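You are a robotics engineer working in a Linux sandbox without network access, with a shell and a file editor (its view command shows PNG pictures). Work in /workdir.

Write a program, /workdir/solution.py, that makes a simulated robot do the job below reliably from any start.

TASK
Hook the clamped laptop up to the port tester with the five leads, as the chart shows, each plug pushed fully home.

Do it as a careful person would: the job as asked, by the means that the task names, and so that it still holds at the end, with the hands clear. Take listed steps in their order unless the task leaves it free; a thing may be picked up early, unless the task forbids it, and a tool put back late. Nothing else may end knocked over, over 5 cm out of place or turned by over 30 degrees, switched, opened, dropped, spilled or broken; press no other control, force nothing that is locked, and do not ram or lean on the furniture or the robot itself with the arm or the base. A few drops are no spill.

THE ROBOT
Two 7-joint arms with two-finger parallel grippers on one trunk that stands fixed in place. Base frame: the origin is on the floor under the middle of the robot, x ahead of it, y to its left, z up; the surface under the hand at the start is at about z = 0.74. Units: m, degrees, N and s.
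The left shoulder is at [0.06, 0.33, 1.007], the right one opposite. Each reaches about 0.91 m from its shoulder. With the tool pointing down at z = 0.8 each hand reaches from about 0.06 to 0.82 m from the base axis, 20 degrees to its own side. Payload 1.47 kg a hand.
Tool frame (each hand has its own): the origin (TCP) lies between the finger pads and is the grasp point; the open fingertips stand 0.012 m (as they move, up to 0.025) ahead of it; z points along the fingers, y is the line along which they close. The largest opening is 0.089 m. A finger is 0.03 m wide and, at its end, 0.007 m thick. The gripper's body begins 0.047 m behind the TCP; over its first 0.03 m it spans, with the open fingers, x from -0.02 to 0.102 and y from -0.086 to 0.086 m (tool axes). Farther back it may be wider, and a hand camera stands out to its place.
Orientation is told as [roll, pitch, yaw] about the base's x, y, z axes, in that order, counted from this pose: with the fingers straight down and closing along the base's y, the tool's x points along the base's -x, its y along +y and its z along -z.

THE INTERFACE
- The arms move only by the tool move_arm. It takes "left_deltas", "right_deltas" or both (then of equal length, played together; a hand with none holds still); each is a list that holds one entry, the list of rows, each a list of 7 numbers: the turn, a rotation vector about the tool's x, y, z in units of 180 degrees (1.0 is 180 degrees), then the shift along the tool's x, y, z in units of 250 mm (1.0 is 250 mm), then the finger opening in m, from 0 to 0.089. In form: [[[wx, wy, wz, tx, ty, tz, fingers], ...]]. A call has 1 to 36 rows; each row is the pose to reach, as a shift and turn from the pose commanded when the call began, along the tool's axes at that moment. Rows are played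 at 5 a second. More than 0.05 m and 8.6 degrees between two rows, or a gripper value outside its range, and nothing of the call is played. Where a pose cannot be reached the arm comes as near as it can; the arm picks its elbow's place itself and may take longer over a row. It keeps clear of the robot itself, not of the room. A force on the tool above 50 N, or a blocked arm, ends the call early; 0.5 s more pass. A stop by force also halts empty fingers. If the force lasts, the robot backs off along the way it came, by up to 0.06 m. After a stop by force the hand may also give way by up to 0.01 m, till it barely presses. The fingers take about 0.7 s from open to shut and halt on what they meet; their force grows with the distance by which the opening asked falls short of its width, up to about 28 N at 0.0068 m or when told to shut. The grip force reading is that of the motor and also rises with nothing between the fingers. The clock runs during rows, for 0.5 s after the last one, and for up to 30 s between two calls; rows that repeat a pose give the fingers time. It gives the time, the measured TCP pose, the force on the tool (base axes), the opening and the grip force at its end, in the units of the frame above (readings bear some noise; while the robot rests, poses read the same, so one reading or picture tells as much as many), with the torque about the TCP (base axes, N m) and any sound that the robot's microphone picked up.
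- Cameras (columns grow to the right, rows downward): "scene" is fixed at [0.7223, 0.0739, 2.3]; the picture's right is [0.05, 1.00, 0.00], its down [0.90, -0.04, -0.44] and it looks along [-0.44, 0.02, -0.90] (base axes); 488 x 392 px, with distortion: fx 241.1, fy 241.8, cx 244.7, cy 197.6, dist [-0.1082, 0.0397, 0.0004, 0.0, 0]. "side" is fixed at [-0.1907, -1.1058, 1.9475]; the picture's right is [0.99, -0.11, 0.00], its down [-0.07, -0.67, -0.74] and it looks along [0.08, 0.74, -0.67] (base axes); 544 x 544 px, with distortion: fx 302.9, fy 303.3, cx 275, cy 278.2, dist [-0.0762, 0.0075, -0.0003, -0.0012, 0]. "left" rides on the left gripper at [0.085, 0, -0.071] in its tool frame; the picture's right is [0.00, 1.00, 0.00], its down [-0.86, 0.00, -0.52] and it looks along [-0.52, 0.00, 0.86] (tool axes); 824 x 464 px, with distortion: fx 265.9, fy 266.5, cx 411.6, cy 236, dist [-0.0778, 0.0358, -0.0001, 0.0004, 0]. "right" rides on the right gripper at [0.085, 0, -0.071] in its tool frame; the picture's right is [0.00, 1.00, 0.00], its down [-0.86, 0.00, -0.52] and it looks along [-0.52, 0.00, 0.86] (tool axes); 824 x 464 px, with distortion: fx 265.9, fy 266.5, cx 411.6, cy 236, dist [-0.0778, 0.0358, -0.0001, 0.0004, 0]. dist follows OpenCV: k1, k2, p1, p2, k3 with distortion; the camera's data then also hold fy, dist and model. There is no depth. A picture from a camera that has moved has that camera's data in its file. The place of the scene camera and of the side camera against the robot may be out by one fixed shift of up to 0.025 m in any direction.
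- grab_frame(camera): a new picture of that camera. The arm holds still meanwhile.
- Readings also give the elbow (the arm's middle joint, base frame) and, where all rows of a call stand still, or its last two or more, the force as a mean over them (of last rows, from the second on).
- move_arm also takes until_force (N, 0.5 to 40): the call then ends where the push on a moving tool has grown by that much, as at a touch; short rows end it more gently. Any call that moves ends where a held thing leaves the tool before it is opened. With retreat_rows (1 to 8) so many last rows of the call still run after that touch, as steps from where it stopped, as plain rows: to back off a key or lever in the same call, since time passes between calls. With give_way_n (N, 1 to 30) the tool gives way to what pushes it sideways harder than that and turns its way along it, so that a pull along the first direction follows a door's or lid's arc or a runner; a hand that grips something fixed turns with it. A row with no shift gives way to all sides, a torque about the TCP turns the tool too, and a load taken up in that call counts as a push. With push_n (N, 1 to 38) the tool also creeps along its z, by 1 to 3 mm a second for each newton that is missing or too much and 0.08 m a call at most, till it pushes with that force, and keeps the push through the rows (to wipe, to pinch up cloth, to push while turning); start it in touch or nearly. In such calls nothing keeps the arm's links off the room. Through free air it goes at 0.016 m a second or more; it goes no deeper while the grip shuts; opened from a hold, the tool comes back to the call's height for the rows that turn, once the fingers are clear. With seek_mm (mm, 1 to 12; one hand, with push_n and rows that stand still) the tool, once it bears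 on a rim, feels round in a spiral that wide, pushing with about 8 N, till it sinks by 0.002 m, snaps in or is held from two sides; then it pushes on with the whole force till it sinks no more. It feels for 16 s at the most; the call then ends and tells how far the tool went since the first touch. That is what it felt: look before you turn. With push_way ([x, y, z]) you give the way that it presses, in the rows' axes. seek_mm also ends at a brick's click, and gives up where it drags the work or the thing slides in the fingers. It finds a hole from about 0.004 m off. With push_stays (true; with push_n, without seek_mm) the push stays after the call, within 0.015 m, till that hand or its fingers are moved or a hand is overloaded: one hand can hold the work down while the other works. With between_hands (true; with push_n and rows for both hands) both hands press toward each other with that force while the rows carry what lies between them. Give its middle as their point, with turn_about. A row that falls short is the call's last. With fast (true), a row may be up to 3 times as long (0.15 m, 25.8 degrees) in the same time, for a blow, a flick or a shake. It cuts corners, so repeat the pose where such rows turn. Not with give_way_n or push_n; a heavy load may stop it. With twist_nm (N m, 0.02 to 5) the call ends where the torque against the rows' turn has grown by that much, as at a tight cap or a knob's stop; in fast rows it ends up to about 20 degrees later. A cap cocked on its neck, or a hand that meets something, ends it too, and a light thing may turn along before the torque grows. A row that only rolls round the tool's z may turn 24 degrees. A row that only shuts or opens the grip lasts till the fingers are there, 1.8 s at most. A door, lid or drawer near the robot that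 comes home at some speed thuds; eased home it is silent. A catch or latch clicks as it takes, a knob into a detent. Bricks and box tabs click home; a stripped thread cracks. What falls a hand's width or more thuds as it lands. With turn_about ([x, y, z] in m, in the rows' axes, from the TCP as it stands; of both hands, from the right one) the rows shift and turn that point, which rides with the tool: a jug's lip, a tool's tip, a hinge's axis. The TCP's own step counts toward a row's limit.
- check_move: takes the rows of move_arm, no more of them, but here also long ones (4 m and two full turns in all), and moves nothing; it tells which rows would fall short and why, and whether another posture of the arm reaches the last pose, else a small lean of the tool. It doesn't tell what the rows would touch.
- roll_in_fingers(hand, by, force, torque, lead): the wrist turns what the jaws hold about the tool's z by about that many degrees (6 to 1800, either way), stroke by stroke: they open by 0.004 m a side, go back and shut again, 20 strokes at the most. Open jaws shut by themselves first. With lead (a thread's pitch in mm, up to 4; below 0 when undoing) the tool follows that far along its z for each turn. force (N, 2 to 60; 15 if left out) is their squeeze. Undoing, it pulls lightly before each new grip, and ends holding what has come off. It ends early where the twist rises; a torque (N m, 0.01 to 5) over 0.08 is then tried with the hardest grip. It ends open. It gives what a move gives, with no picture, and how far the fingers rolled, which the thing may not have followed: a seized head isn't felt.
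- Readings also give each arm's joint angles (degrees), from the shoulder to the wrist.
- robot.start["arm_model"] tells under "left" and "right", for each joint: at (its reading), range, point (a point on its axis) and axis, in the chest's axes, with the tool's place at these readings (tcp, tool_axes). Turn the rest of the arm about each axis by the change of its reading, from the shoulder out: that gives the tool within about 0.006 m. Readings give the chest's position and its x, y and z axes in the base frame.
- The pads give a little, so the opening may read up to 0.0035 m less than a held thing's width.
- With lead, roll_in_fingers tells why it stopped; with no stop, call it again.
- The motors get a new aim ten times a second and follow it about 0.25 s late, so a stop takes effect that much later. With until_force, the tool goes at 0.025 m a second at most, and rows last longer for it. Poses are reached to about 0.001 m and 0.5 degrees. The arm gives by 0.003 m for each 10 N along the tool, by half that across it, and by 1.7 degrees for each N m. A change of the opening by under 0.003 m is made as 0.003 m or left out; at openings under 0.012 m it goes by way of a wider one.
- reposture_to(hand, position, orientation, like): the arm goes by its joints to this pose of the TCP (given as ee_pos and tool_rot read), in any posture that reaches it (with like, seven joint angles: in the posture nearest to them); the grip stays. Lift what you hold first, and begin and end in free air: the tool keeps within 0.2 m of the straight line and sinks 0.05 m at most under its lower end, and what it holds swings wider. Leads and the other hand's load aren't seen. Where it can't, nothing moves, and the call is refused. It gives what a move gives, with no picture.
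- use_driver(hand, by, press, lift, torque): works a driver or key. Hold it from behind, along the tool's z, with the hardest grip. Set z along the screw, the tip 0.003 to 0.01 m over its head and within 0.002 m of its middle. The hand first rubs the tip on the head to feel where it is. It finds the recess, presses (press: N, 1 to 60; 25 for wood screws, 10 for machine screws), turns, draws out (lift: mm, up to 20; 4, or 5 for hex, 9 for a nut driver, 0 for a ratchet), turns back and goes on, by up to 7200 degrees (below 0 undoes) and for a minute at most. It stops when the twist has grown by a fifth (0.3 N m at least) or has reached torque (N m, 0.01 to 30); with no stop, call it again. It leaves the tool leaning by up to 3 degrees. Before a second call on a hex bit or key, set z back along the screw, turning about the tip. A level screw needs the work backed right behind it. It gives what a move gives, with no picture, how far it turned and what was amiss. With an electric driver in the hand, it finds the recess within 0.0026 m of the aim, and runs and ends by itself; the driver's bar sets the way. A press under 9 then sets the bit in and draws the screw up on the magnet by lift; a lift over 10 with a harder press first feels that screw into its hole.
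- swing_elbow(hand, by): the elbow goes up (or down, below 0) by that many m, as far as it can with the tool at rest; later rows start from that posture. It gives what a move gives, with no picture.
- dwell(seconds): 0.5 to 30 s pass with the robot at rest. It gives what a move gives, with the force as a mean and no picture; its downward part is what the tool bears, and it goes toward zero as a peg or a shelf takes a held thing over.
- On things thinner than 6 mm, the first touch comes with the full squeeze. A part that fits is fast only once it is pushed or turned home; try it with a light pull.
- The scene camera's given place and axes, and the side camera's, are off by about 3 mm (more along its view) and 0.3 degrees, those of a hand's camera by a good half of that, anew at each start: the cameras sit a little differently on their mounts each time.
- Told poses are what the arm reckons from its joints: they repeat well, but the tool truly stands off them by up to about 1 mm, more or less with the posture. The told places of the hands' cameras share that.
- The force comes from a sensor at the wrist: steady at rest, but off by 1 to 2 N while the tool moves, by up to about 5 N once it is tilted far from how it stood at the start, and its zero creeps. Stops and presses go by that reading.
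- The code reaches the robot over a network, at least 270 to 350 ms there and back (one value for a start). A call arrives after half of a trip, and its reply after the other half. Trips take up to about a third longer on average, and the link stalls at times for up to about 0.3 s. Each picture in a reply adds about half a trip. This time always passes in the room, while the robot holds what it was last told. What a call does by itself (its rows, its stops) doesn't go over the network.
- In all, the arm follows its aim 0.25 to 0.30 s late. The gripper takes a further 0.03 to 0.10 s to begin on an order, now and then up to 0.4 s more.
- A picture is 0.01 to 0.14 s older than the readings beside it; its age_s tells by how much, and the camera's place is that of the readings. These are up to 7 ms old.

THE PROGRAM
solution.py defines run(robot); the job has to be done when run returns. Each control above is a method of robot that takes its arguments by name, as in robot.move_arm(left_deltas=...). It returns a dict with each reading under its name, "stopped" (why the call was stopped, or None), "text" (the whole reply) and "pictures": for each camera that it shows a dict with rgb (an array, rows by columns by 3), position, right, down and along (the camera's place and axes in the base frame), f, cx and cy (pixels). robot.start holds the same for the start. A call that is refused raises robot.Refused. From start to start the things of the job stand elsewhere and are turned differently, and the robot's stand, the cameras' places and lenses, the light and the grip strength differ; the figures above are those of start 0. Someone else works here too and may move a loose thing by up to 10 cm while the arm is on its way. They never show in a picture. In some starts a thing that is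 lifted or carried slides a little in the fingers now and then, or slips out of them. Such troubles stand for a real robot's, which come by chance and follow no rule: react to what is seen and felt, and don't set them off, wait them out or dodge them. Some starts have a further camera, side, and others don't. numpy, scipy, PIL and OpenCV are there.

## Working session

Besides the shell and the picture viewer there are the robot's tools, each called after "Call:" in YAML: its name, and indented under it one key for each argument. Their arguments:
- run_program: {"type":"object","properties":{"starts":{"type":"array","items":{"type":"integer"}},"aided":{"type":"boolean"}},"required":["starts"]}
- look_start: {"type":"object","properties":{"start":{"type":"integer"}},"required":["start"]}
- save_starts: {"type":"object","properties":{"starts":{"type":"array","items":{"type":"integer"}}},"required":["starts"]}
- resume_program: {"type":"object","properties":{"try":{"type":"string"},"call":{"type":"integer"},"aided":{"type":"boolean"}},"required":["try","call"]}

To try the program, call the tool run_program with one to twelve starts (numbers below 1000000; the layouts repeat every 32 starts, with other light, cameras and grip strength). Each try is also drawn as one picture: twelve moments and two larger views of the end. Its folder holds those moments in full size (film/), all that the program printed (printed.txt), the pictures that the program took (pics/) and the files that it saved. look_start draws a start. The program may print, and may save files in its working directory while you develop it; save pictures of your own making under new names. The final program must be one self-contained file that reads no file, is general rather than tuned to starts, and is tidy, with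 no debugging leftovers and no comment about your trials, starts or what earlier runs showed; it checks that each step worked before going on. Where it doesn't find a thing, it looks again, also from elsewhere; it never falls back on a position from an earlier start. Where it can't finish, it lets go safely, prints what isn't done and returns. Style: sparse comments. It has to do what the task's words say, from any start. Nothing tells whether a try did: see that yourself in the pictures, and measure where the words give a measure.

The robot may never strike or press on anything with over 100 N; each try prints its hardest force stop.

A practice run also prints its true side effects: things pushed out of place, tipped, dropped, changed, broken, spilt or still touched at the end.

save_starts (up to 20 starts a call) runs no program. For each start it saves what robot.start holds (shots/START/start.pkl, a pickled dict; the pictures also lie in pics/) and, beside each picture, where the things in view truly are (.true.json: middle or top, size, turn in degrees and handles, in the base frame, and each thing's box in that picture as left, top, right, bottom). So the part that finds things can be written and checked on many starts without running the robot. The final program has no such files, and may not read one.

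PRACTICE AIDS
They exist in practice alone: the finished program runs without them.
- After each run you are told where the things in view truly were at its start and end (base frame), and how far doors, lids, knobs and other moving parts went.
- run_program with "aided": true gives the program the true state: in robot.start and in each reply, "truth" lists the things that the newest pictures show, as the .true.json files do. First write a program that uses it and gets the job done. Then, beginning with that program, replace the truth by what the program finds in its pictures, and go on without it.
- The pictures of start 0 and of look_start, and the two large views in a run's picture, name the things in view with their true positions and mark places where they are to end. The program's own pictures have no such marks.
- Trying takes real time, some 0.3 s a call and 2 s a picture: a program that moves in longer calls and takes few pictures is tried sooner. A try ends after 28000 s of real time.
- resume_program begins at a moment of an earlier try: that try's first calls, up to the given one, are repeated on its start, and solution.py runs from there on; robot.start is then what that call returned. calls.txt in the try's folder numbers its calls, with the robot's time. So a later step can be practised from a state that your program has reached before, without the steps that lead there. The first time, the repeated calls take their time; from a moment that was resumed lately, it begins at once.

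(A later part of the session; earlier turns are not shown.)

View /workdir/v/m0.png

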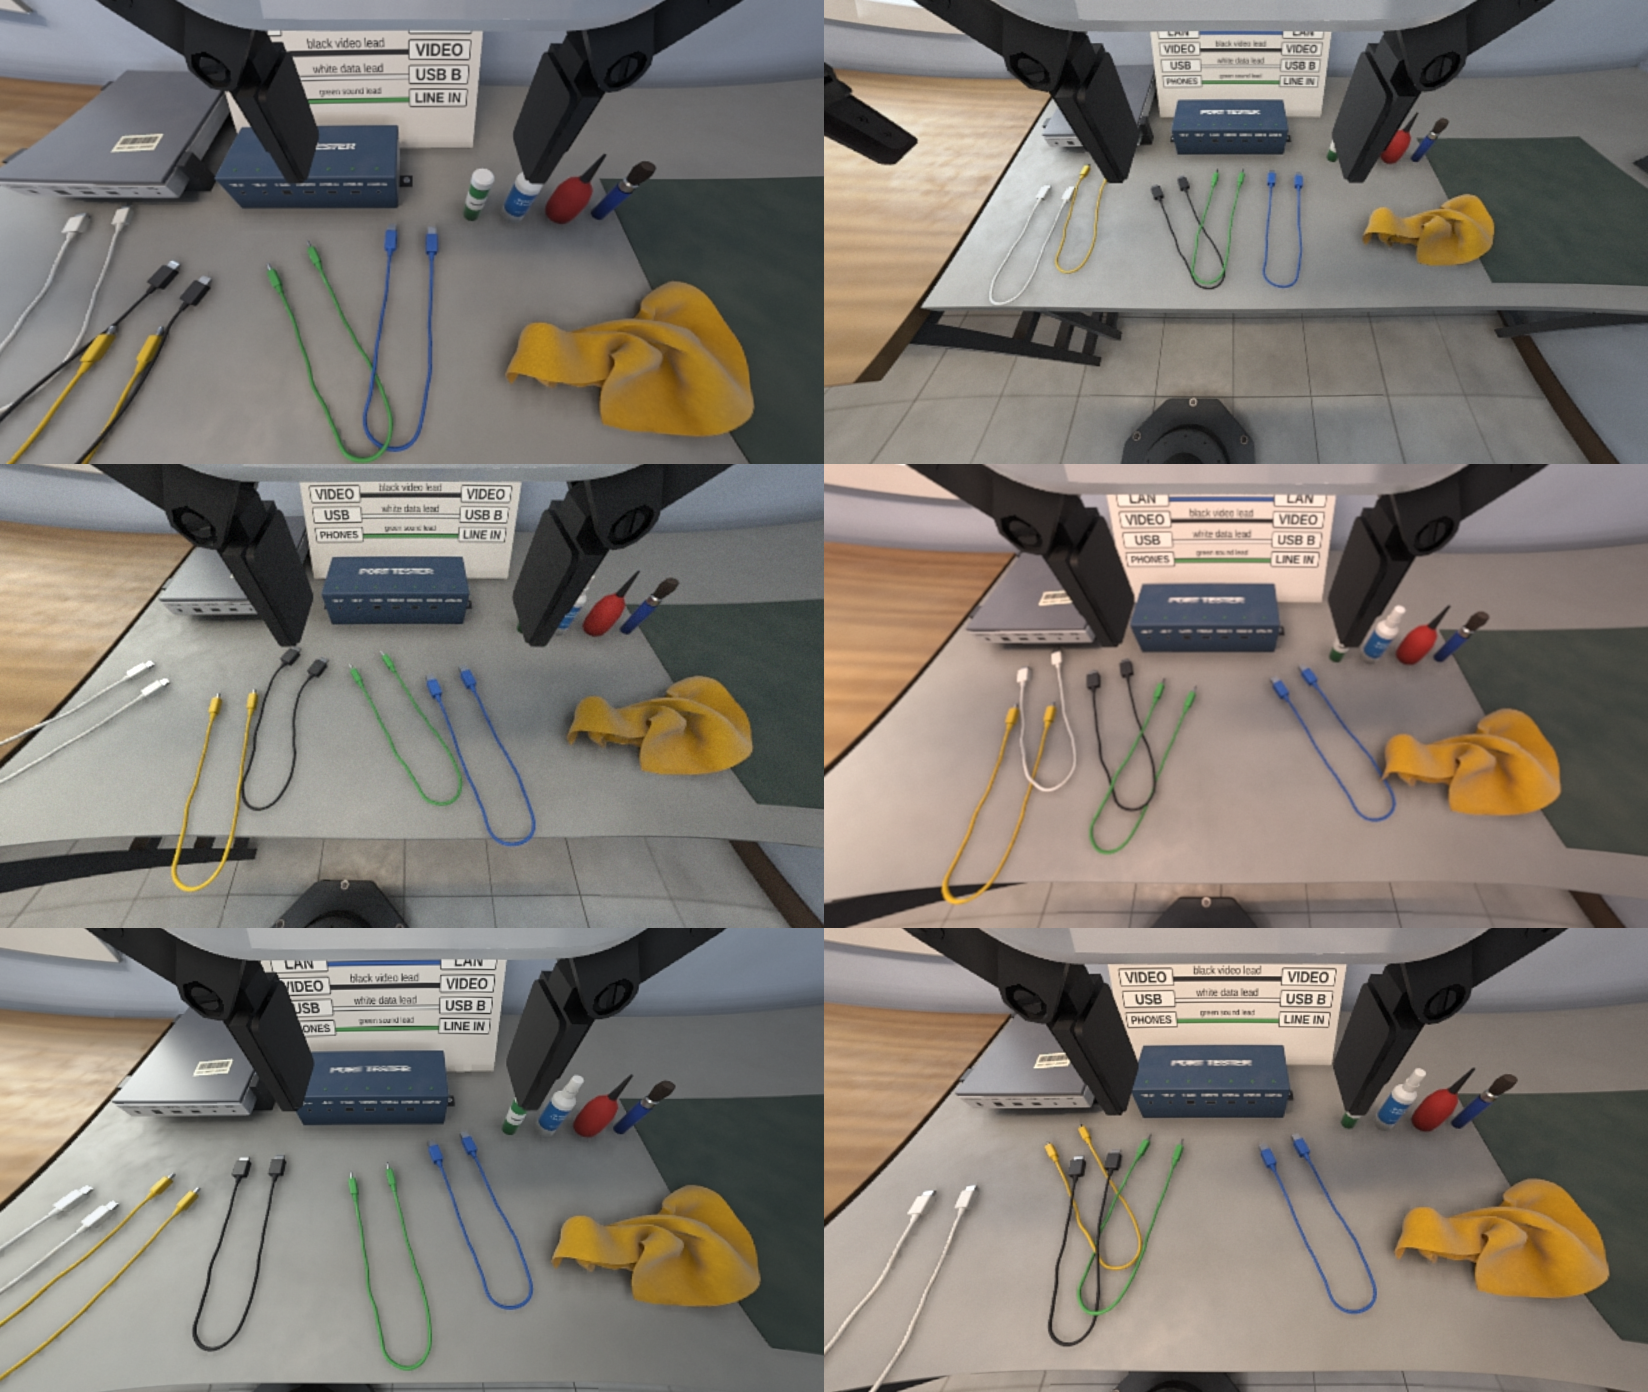

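View /workdir/v/m1.png

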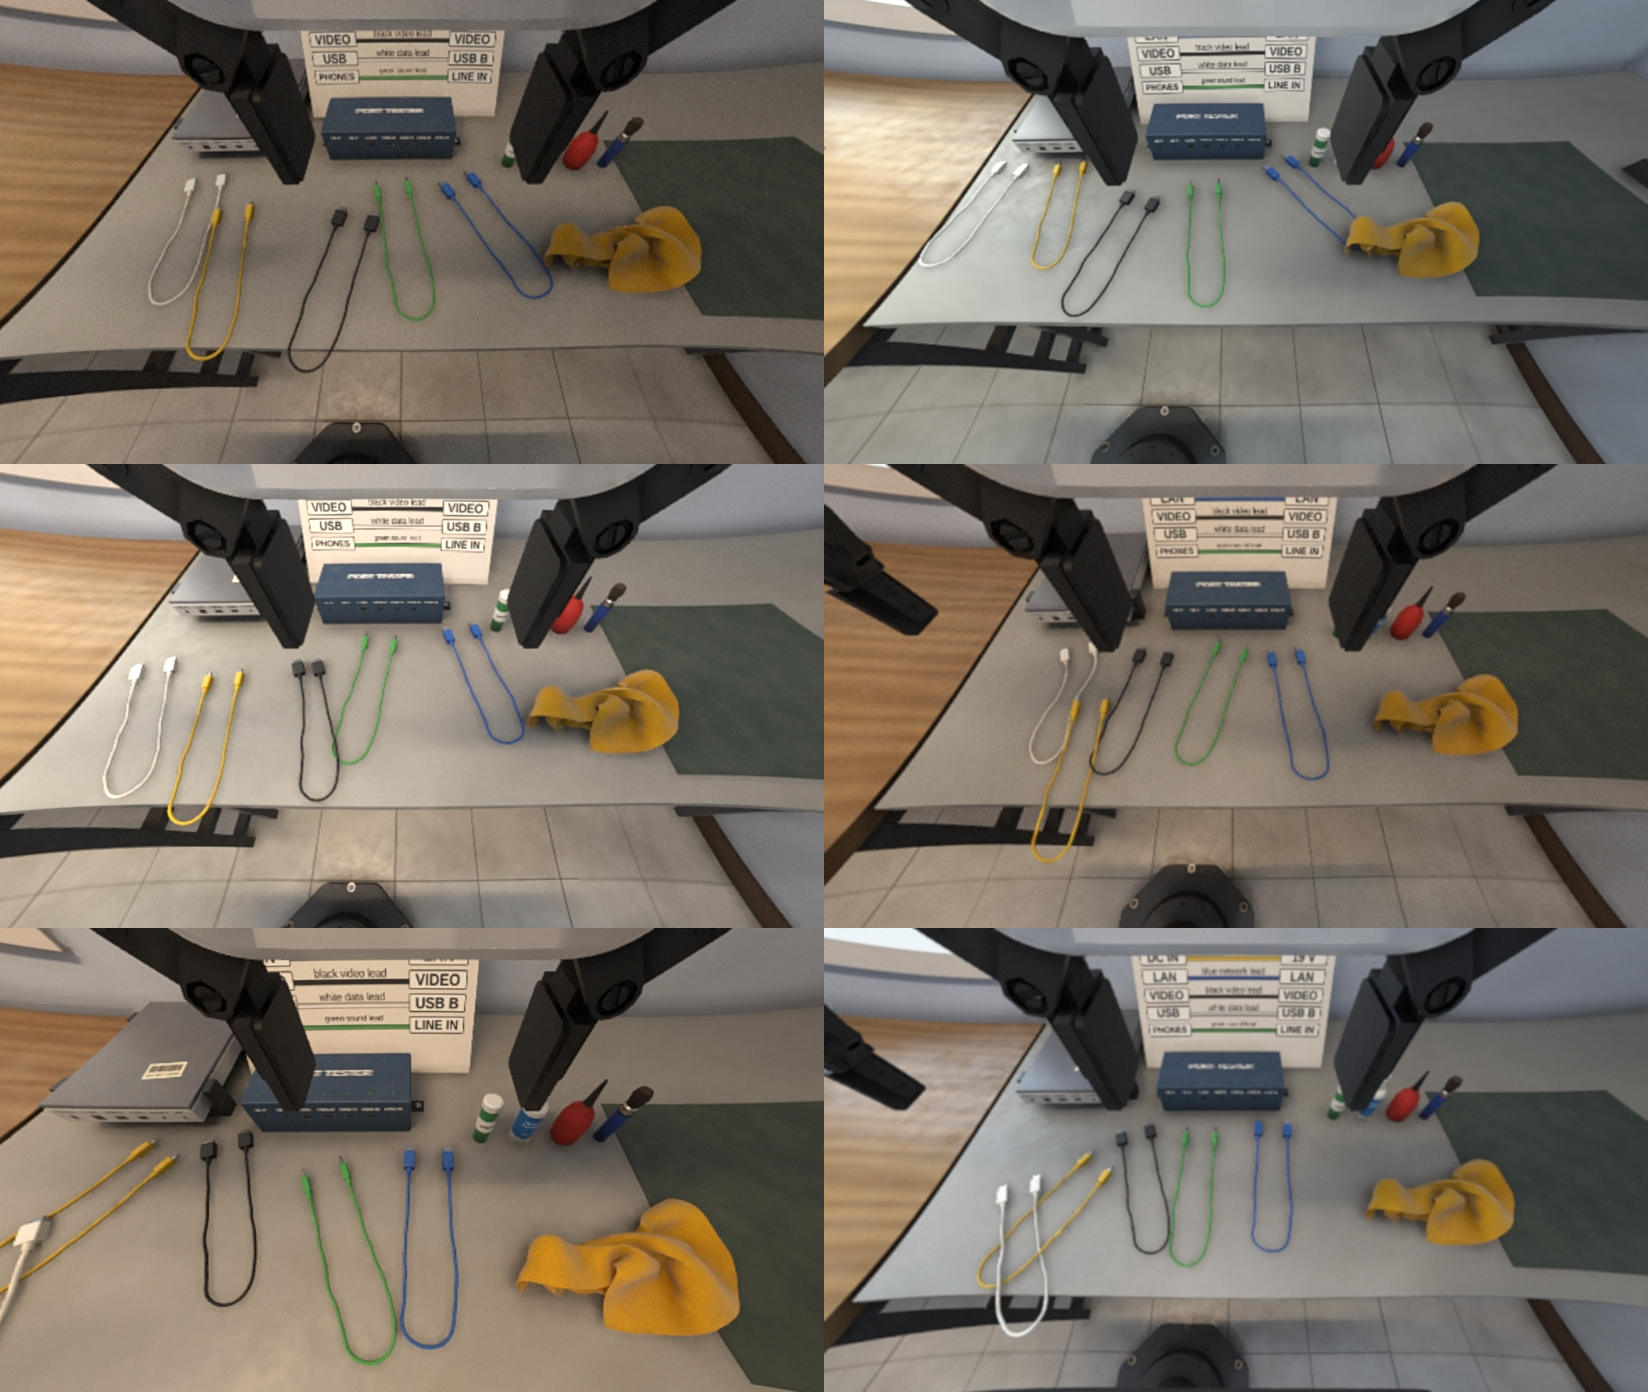

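```bash
cd /workdir; mkdir -p dev; cat > dev/base.py <<'EOF'
import numpy as np, cv2, pickle
from scipy.spatial.transform import Rotation as Rot

R0 = np.diag([-1.0, 1.0, -1.0])

def rpy(roll=0, pitch=0, yaw=0):
    return Rot.from_euler('xyz', [roll, pitch, yaw], degrees=True).as_matrix() @ R0

class Bot:
    def __init__(s, robot):
        s.r = robot
        s.last = robot.start
        s.grip = {h: min(0.089, s.last[h + '_opening']) for h in ('left', 'right')}
        s.n = 0
    def pose(s, h):
        return np.array(s.last[h + '_ee_pos'], float), rpy(*s.last[h + '_tool_rot'])
    def go(s, h, p=None, R=None, g=None, step=0.04, turn=7.0, hold=0, **kw):
        p0, Ra = s.pose(h)
        p = p0 if p is None else np.array(p, float)
        R = Ra if R is None else R
        if g is not None: s.grip[h] = g
        w = Rot.from_matrix(Ra.T @ R).as_rotvec(degrees=True)
        d = Ra.T @ (p - p0)
        n = int(max(1, np.ceil(np.linalg.norm(d) / step), np.ceil(np.linalg.norm(w) / turn)))
        if n + hold > 36:
            s.go(h, p0 + (p - p0) / 2, Ra @ Rot.from_rotvec(w / 2, degrees=True).as_matrix(), None, step, turn, **kw)
            return s.go(h, p, R, None, step, turn, hold, **kw)
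        rows = [[*(w * k / n / 180), *(d * k / n / 0.25), s.grip[h]] for k in range(1, n + 1)]
        rows += [rows[-1]] * hold
        rows = [[float(v) for v in r] for r in rows]
        s.last = s.r.move_arm(**{h + '_deltas': [rows]}, **kw)
        return s.last
    def snap(s, cam, name):
        r = s.r.grab_frame(camera=cam)
        pic = r['pictures'][cam]
        pickle.dump({'pic': pic, 'state': {k: v for k, v in s.last.items() if k != 'pictures'}, 'truth': r.get('truth')}, open(f'{name}.pkl', 'wb'))
        cv2.imwrite(f'{name}.png', np.ascontiguousarray(pic['rgb'][::-1, ::-1, ::-1]))
        return pic
EOF
cat dev/base.py > solution.py; cat >> solution.py <<'EOF'

def run(robot):
    b = Bot(robot)
    print(robot.start.get('truth'))
    r = b.go('left', [0.45, 0.35, 1.0], rpy())
    print(r['text']); print(r.keys(), r['pictures'].keys())
    r = b.go('right', [0.60, -0.12, 0.95], rpy(0, -35, 0))
    print(r['text'])
    b.snap('right', 'chart')
    r = b.go('right', [0.62, -0.15, 0.82], rpy(0, -20, 0))
    print(r['text'])
    b.snap('right', 'tester')
    r = b.go('right', [0.52, -0.26, 0.80], rpy(0, 0, 0))
    b.snap('right', 'plugs')
    r = b.go('right', [0.45, -0.35, 1.0], rpy())
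    r = b.go('left', [0.62, 0.15, 0.82], rpy(0, -20, 0))
    print(r['text'])
    b.snap('left', 'laptop')
    print(r.get('truth'))
EOF
```

```text
(no output)
```

Call:
run_program:
  starts: [0]
  aided: true

```text
start 0: the program ran to its end; ended at 14 s after 10 calls; force stops 0; side effects: none; picture: runs/002_start0/film.png
truly, at the start (base frame, m): power lead middle [0.479, 0.014, 0.743]; power plug middle [0.607, 0.062, 0.746], turned -84.0 degrees; power plug middle [0.617, 0.005, 0.746], turned -81.0 degrees; network lead middle [0.443, -0.24, 0.743]; network plug middle [0.582, -0.24, 0.747], turned -102.0 degrees; network plug middle [0.57, -0.297, 0.747], turned -102.0 degrees; video lead middle [0.385, -0.005, 0.744]; video plug middle [0.514, 0.007, 0.746], turned -97.0 degrees; video plug middle [0.523, -0.047, 0.746], turned -97.0 degrees; data lead middle [0.438, 0.265, 0.743]; data plug middle [0.571, 0.298, 0.745], turned -88.0 degrees; data plug middle [0.573, 0.24, 0.745], turned -88.0 degrees; sound lead middle [0.45, -0.151, 0.743]; sound plug middle [0.586, -0.115, 0.745], turned -87.0 degrees; sound plug middle [0.588, -0.173, 0.745], turned -87.0 degrees
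truly, at the end (base frame, m): power lead middle [0.479, 0.014, 0.743]; power plug middle [0.607, 0.062, 0.746], turned -84.0 degrees; power plug middle [0.617, 0.005, 0.746], turned -81.0 degrees; network lead middle [0.443, -0.24, 0.743]; network plug middle [0.582, -0.24, 0.747], turned -102.0 degrees; network plug middle [0.57, -0.297, 0.747], turned -102.0 degrees; video lead middle [0.385, -0.005, 0.744]; video plug middle [0.514, 0.007, 0.746], turned -97.0 degrees; video plug middle [0.523, -0.047, 0.746], turned -97.0 degrees; data lead middle [0.438, 0.265, 0.743]; data plug middle [0.571, 0.298, 0.745], turned -88.0 degrees; data plug middle [0.573, 0.24, 0.745], turned -88.0 degrees; sound lead middle [0.45, -0.151, 0.743]; sound plug middle [0.586, -0.115, 0.745], turned -87.0 degrees; sound plug middle [0.588, -0.173, 0.745], turned -87.0 degrees; swab tube middle [0.625, -0.387, 0.784], turned -90.0 degrees
0], [-0.0001, 0.0, 1.0]]
[{'name': 'power lead', 'centre': [0.479, 0.014, 0.743], 'corners': [[0.386, 0.02, 0.742], [0.39, -0.02, 0.742], [0.596, 0.002, 0.746], [0.585, 0.06, 0.746]], 'top_z': 0.747}, {'name': 'power plug', 'centre': [0.607, 0.062, 0.746], 'size': [0.012, 0.012, 0.048], 'yaw': -84.0, 'tilt': 90, 'foot_top_z': [0.74, 0.752]}, {'name': 'power plug', 'centre': [0.617, 0.005, 0.746], 'size': [0.012, 0.012, 0.048], 'yaw': -81.0, 'tilt': 90, 'foot_top_z': [0.74, 0.752]}, {'name': 'network lead', 'centre': [0.443, -0.24, 0.743], 'corners': [[0.351, -0.241, 0.742], [0.547, -0.292, 0.747], [0.559, -0.235, 0.747], [0.362, -0.195, 0.742]], 'top_z': 0.748}, {'name': 'network plug', 'centre': [0.582, -0.24, 0.747], 'size': [0.016, 0.014, 0.051], 'yaw': -102.0, 'tilt': 90, 'foot_top_z': [0.74, 0.754]}, {'name': 'network plug', 'centre': [0.57, -0.297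, 0.747], 'size': [0.016, 0.014, 0.051], 'yaw': -102.0, 'tilt': 90, 'foot_top_z': [0.74, 0.754]}, {'name': 'video lead', 'centre': [0.385, -0.005, 0.744], 'corners': [[0.288, -0.014, 0.742], [0.502, -0.044, 0.746], [0.492, 0.01, 0.746], [0.294, 0.022, 0.742]], 'top_z': 0.747}, {'name': 'video plug', 'centre': [0.514, 0.007, 0.746], 'size': [0.021, 0.012, 0.047], 'yaw': -97.0, 'tilt': 90, 'foot_top_z': [0.74, 0.752]}, {'name': 'video plug', 'centre': [0.523, -0.047, 0.746], 'size': [0.021, 0.012, 0.047], 'yaw': -97.0, 'tilt': 90, 'foot_top_z': [0.74, 0.752]}, {'name': 'data lead', 'centre': [0.438, 0.265, 0.743], 'corners': [[0.345, 0.279, 0.742], [0.353, 0.239, 0.742], [0.552, 0.24, 0.745], [0.55, 0.298, 0.745]], 'top_z': 0.746}, {'name': 'data plug', 'centre': [0.571, 0.298, 0.745], 'size': [0.017, 0.011, 0.047], 'yaw': -88.0, 'tilt': 90, 'foot_top_z': [0.74, 0.751]}, {'name': 'data plug', 'centre': [0.573, 0.24, 0.745], 'size': [0.017, 0.011, 0.047], 'yaw': -88.0, 'tilt': 90, 'foot_top_z': [0.74, 0.751]}, {'name': 'sound lead', 'centre': [0.45, -0.151, 0.743], 'corners': [[0.358, -0.134, 0.742], [0.358, -0.173, 0.742], [0.564, -0.174, 0.745], [0.562, -0.117, 0.745]], 'top_z': 0.746}, {'name': 'sound plug', 'centre': [0.586, -0.115, 0.745], 'size': [0.011, 0.011, 0.052], 'yaw': -87.0, 'tilt': 90, 'foot_top_z': [0.74, 0.751]}, {'name': 'sound plug', 'centre': [0.588, -0.173, 0.745], 'size': [0.011, 0.011, 0.052], 'yaw': -87.0, 'tilt': 90, 'foot_top_z': [0.74, 0.751]}, {'name': 'swab tube', 'centre': [0.625, -0.387, 0.784], 'size': [0.028, 0.028, 0.088], 'yaw': -90.0, 'tilt': 0, 'foot_top_z': [0.74, 0.828]}]
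```

```bash
cd /workdir; ls -R runs; cat runs/002_start0/calls.txt; cut -c1-300 runs/002_start0/printed.txt | head -80
```

```text
runs:
002_start0

runs/002_start0:
calls.txt
chart.pkl
chart.png
film
film.png
laptop.pkl
laptop.png
pics
plugs.pkl
plugs.png
printed.txt
solution.py
tester.pkl
tester.png

runs/002_start0/film:
00_0s.png
01_0s.png
02_6s.png
03_6s.png
04_6s.png
05_6s.png
06_14s.png
07_14s.png
08_14s.png
09_14s.png
10_14s.png
11_14s.png

runs/002_start0/pics:
000_left.json
000_left.png
000_right.json
000_right.png
000_scene.json
000_scene.png
000_side.json
000_side.png
003_right.json
003_right.png
006_right.json
006_right.png
008_right.json
008_right.png
012_left.json
012_left.png
1 1.9 s move_arm
2 4.3 s move_arm
3 4.7 s grab_frame
4 6.5 s move_arm
5 6.8 s grab_frame
6 8.8 s move_arm
7 9.2 s grab_frame
8 11.4 s move_arm
9 13.9 s move_arm
10 14.2 s grab_frame
[{'name': 'power lead', 'centre': [0.479, 0.014, 0.743], 'corners': [[0.386, 0.02, 0.742], [0.39, -0.02, 0.742], [0.596, 0.002, 0.746], [0.585, 0.06, 0.746]], 'top_z': 0.747}, {'name': 'power plug', 'centre': [0.607, 0.062, 0.746], 'size': [0.012, 0.012, 0.048], 'yaw': -84.0, 'tilt': 90, 'foot_top_z
clock: 1.9
left_ee_pos: [0.45, 0.3501, 0.9997]
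left_tool_rot: [-0.2, 0.0, 0.0]
left_force: [0.1, -0.1, 0.2]
left_moment: [0.02, 0.0, 0.0]
left_opening: 0.0888
left_grasp_force: 0.1
left_joint angles: [26.5, -18.4, -26.4, 128.2, -8.5, 68.6, -175.6]
left_elbow: [0.027, 0.3719, 1.2999]
right_ee_pos: [0.3542, -0.1676, 1.108]
right_tool_rot: [0.1, 0.1, -0.1]
right_force: [0.2, -0.3, -0.4]
right_moment: [0.04, 0.03, 0.0]
right_opening: 0.0888
right_grasp_force: 0.0
right_joint angles: [62.4, -30.3, -24.1, 118.9, -11.8, 89.2, -138.3]
right_elbow: [0.0299, -0.4339, 1.2841]
left joints allow a turn about the tool's z of: [0.0, -360.0]
chest position: [0.0002, 0.0001, 1.007]
chest axes: [[1.0, 0.0, -0.0001], [0.0, 1.0, 0.0001], [0.0001, -0.0001, 1.0]]
dict_keys(['stopped', 'text', 'clock', 'left_ee_pos', 'left_tool_rot', 'left_force', 'left_moment', 'left_opening', 'left_grasp_force', 'left_joint angles', 'left_elbow', 'right_ee_pos', 'right_tool_rot', 'right_force', 'right_moment', 'right_opening', 'right_grasp_force', 'right_joint angles', 'rig
clock: 4.3
left_ee_pos: [0.45, 0.3499, 1.0]
left_tool_rot: [0.0, -0.1, 0.1]
left_force: [-0.1, 0.1, 0.0]
left_moment: [-0.01, -0.02, 0.0]
left_opening: 0.0888
left_grasp_force: 0.0
left_joint angles: [26.4, -18.4, -26.2, 128.2, -8.6, 68.6, -175.4]
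left_elbow: [0.027, 0.3719, 1.2999]
right_ee_pos: [0.6, -0.1205, 0.9507]
right_tool_rot: [-0.2, -34.9, 0.2]
right_force: [-0.2, -1.6, 0.9]
right_moment: [0.18, 0.0, 0.13]
right_opening: 0.0888
right_grasp_force: 0.2
right_joint angles: [54.9, 6.7, -33.2, 125.7, -30.7, 18.5, -130.5]
right_elbow: [0.128, -0.2832, 1.2931]
right joints allow a turn about the tool's z of: [360.0, -40.0]
chest position: [0.0001, 0.0002, 1.007]
chest axes: [[1.0, 0.0, 0.0], [0.0, 1.0, 0.0], [0.0, 0.0, 1.0]]
clock: 6.5
left_ee_pos: [0.4499, 0.3499, 0.9999]
left_tool_rot: [0.0, -0.1, 0.1]
left_force: [-0.1, 0.2, -0.2]
left_moment: [-0.02, -0.03, -0.01]
left_opening: 0.0888
left_grasp_force: 0.1
left_joint angles: [26.4, -18.5, -26.2, 128.2, -8.6, 68.6, -175.3]
left_elbow: [0.027, 0.3719, 1.2999]
right_ee_pos: [0.6199, -0.1483, 0.8192]
right_tool_rot: [0.1, -19.9, 0.0]
right_force: [-1.1, -0.1, 2.0]
right_moment: [0.17, -0.02, 0.09]
right_opening: 0.0893
right_grasp_force: 0.2
right_joint angles: [35.7, 25.1, -17.0, 118.5, 0.2, 18.6, -158.8]
right_elbow: [0.2071, -0.2429, 1.2509]
right joints allow a turn about the tool's z of: [360.0, -60.0]
chest position: [0.0001, 0.0003, 1.007]
chest axes: [[1.0, 0.0, -0.0001], [0.0, 1.0, -0.0001], [0.0001, 0.0001, 1.0]]
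clock: 13.9
left_ee_pos: [0.619, 0.1505, 0.8198]
left_tool_rot: [0.1, -19.6, 0.0]
left_force: [-0.2, 0.3, 0.3]
left_moment: [-0.03, -0.05, -0.01]
left_opening: 0.0888
left_grasp_force: 0.1
left_joint angles: [35.4, 24.9, -16.9, 118.5, -0.1, 19.1, -158.7]
left_elbow: [0.2071, 0.244, 1.2511]
right_ee_pos: [0.4501, -0.3497, 1.0]
right_tool_rot: [0.1, -0.2, -0.1]
right_force: [-0.2, -0.2, 0.0]
right_moment: [0.03, -0.02, -0.01]
right_opening: 0.0888
right_grasp_force: 0.0
right_joint angles: [26.4, -18.6, -26.2, 128.3, -8.6, 68.4, -175.3]
right_elbow: [0.0268, -0.3721, 1.3]
left joints allow a turn about the tool's z of: [50.0, -360.0]
```

View /workdir/runs/002_start0/film.png

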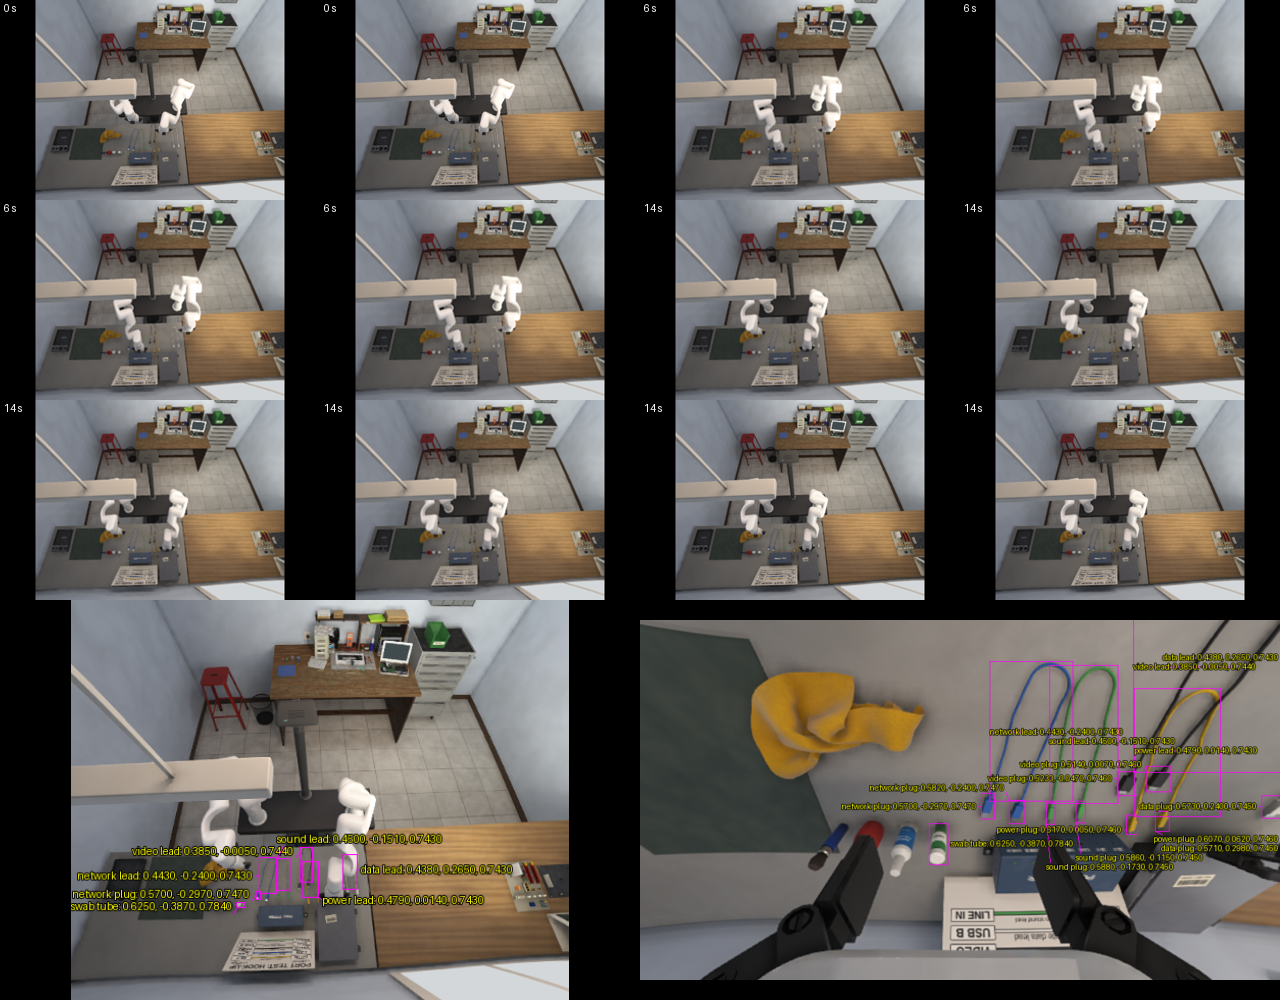

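```bash
cd /workdir; python -c "
import cv2, numpy as np
d='runs/002_start0/'
im=[cv2.imread(d+n+'.png') for n in ('chart','tester','plugs','laptop')]
cv2.imwrite('v/a.png',np.vstack([np.hstack(im[:2]),np.hstack(im[2:])]))
"
```

```text
(no output)
```

View /workdir/v/a.png

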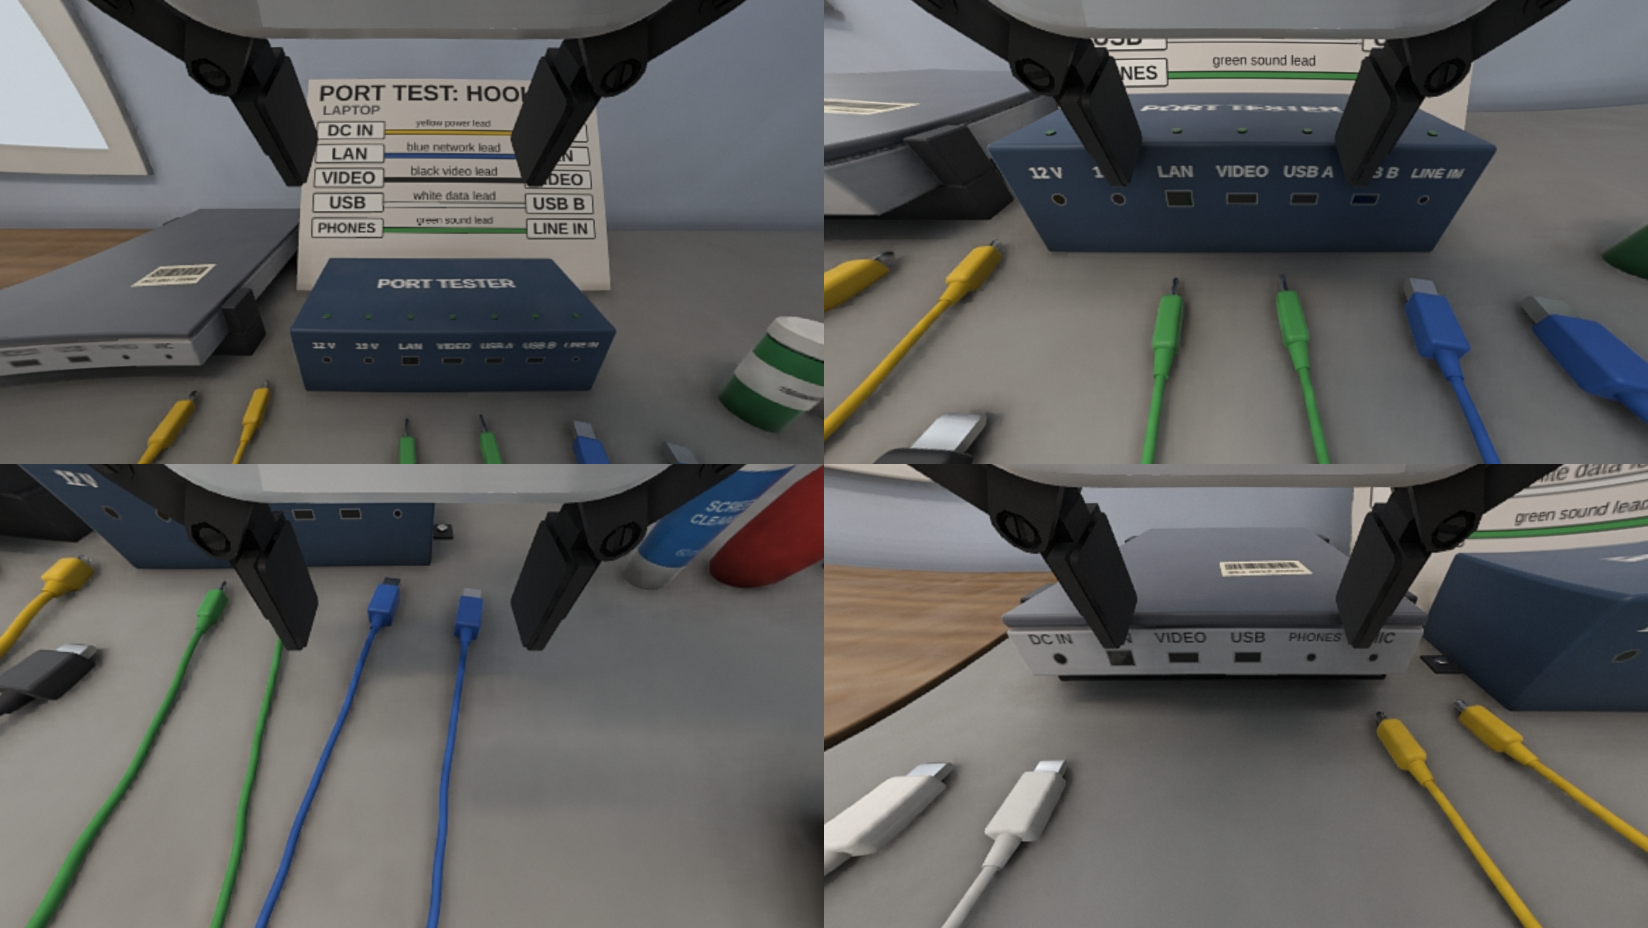

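```bash
cd /workdir; cat dev/base.py > solution.py; cat >> solution.py <<'EOF'

def run(robot):
    b = Bot(robot)
    b.go('left', [0.45, 0.40, 1.0], rpy())
    b.go('right', [0.60, -0.15, 0.90], rpy())
    for i,(p,R) in enumerate([([0.60,-0.10,0.83],rpy(0,-25,0)),([0.60,-0.20,0.83],rpy(0,-25,0)),([0.68,-0.10,0.85],rpy(0,-30,0)),([0.68,-0.20,0.85],rpy(0,-30,0)),([0.62,-0.15,0.80],rpy(0,0,0))]):
        b.go('right', p, R, hold=2)
        b.snap('right', f't{i}')
    b.go('right', [0.60, -0.15, 0.90], rpy())
    for i,(p,R) in enumerate([([0.58,-0.24,0.785],rpy(0,0,-12)),([0.59,-0.25,0.80],rpy(0,0,70)),([0.59,-0.14,0.80],rpy(0,0,70)),([0.52,-0.02,0.80],rpy(0,0,70)),([0.52,-0.02,0.80],rpy(0,-20,70))]):
        b.go('right', p, R, hold=2)
        b.snap('right', f'p{i}')
    b.go('right', [0.45, -0.20, 0.95], rpy())
    for g in (0.04,0.025,0.016,0.0):
        r=b.go('right', g=g, hold=5)
        print(g, r['right_opening'], r['right_grasp_force'])
        b.snap('right', f'g{int(g*1000)}')
    b.go('left', [0.45, 0.02, 0.97], rpy(0,-25,-90))
    b.snap('left', 'finger')
    b.go('left', [0.45, 0.2, 0.97], rpy())
    for i,(p,R) in enumerate([([0.60,0.10,0.83],rpy(0,-25,0)),([0.60,0.20,0.83],rpy(0,-25,0)),([0.68,0.10,0.85],rpy(0,-30,0)),([0.68,0.20,0.85],rpy(0,-30,0)),([0.62,0.15,0.80],rpy(0,0,0)),([0.57,0.27,0.80],rpy(0,-15,-70))]):
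        b.go('left', p, R, hold=2)
        b.snap('left', f'l{i}')
EOF
```

```text
(no output)
```

Call:
run_program:
  starts: [0]
  aided: true

```text
start 0: the program ran to its end; ended at 71 s after 47 calls; force stops 0; side effects: none; picture: runs/003_start0/film.png
truly, at the start (base frame, m): power lead middle [0.479, 0.014, 0.743]; power plug middle [0.607, 0.062, 0.746], turned -84.0 degrees; power plug middle [0.617, 0.005, 0.746], turned -81.0 degrees; network lead middle [0.443, -0.24, 0.743]; network plug middle [0.582, -0.24, 0.747], turned -102.0 degrees; network plug middle [0.57, -0.297, 0.747], turned -102.0 degrees; video lead middle [0.385, -0.005, 0.744]; video plug middle [0.514, 0.007, 0.746], turned -97.0 degrees; video plug middle [0.523, -0.047, 0.746], turned -97.0 degrees; data lead middle [0.438, 0.265, 0.743]; data plug middle [0.571, 0.298, 0.745], turned -88.0 degrees; data plug middle [0.573, 0.24, 0.745], turned -88.0 degrees; sound lead middle [0.45, -0.151, 0.743]; sound plug middle [0.586, -0.115, 0.745], turned -87.0 degrees; sound plug middle [0.588, -0.173, 0.745], turned -87.0 degrees
truly, at the end (base frame, m): power lead middle [0.479, 0.014, 0.743]; power plug middle [0.607, 0.062, 0.746], turned -84.0 degrees; power plug middle [0.617, 0.005, 0.746], turned -81.0 degrees; network lead middle [0.443, -0.24, 0.743]; network plug middle [0.582, -0.24, 0.747], turned -102.0 degrees; network plug middle [0.57, -0.297, 0.747], turned -102.0 degrees; video lead middle [0.385, -0.005, 0.744]; video plug middle [0.514, 0.007, 0.746], turned -97.0 degrees; video plug middle [0.523, -0.047, 0.746], turned -97.0 degrees; data lead middle [0.438, 0.265, 0.743]; data plug middle [0.571, 0.298, 0.745], turned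 -88.0 degrees; data plug middle [0.573, 0.24, 0.745], turned -88.0 degrees; sound lead middle [0.45, -0.151, 0.743]; sound plug middle [0.586, -0.115, 0.745], turned -87.0 degrees; sound plug middle [0.588, -0.173, 0.745], turned -87.0 degrees; swab tube middle [0.625, -0.387, 0.784], turned -90.0 degrees
0.04 0.04 0.1
0.025 0.0249 0.2
0.016 0.016 0.0
0.0 0.0 22.4
```

```bash
cd /workdir; ls runs; cat runs/003*/printed.txt
```

```text
002_start0
003_start0
0.04 0.04 0.1
0.025 0.0249 0.2
0.016 0.016 0.0
0.0 0.0 22.4
```

```bash
cd /workdir; cat > dev/mont.py <<'EOF'
import cv2, numpy as np, sys
def mont(files, out, cols=2, crop=None, z=1, gamma=1):
    ims=[]
    for f in files:
        im=cv2.imread(f) if isinstance(f,str) else f
        if crop: im=im[crop[1]:crop[3],crop[0]:crop[2]]
        if z!=1: im=cv2.resize(im,None,fx=z,fy=z,interpolation=cv2.INTER_CUBIC)
        if gamma!=1: im=(255*(im/255.)**gamma).astype(np.uint8)
        im=im.copy()
        if isinstance(f,str): cv2.putText(im,f.split('/')[-1],(3,im.shape[0]-5),0,0.45,(0,255,255),1)
        ims.append(im)
    H=max(i.shape[0] for i in ims); W=max(i.shape[1] for i in ims)
    ims=[cv2.copyMakeBorder(i,0,H-i.shape[0],0,W-i.shape[1],0) for i in ims]
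    while len(ims)%cols: ims.append(np.zeros_like(ims[0]))
    cv2.imwrite(out,np.vstack([np.hstack(ims[i:i+cols]) for i in range(0,len(ims),cols)]))
EOF
python -c "
import sys; sys.path.insert(0,'dev')
from mont import *
d='runs/003_start0/'
mont([d+n+'.png' for n in 't0 t2 t3 t4 l0 l2 l3 l4'.split()],'v/a.png')
mont([d+n+'.png' for n in 'p0 p1 p2 p3 p4 l5 g16 finger'.split()],'v/b.png')
"
```

```text
(no output)
```

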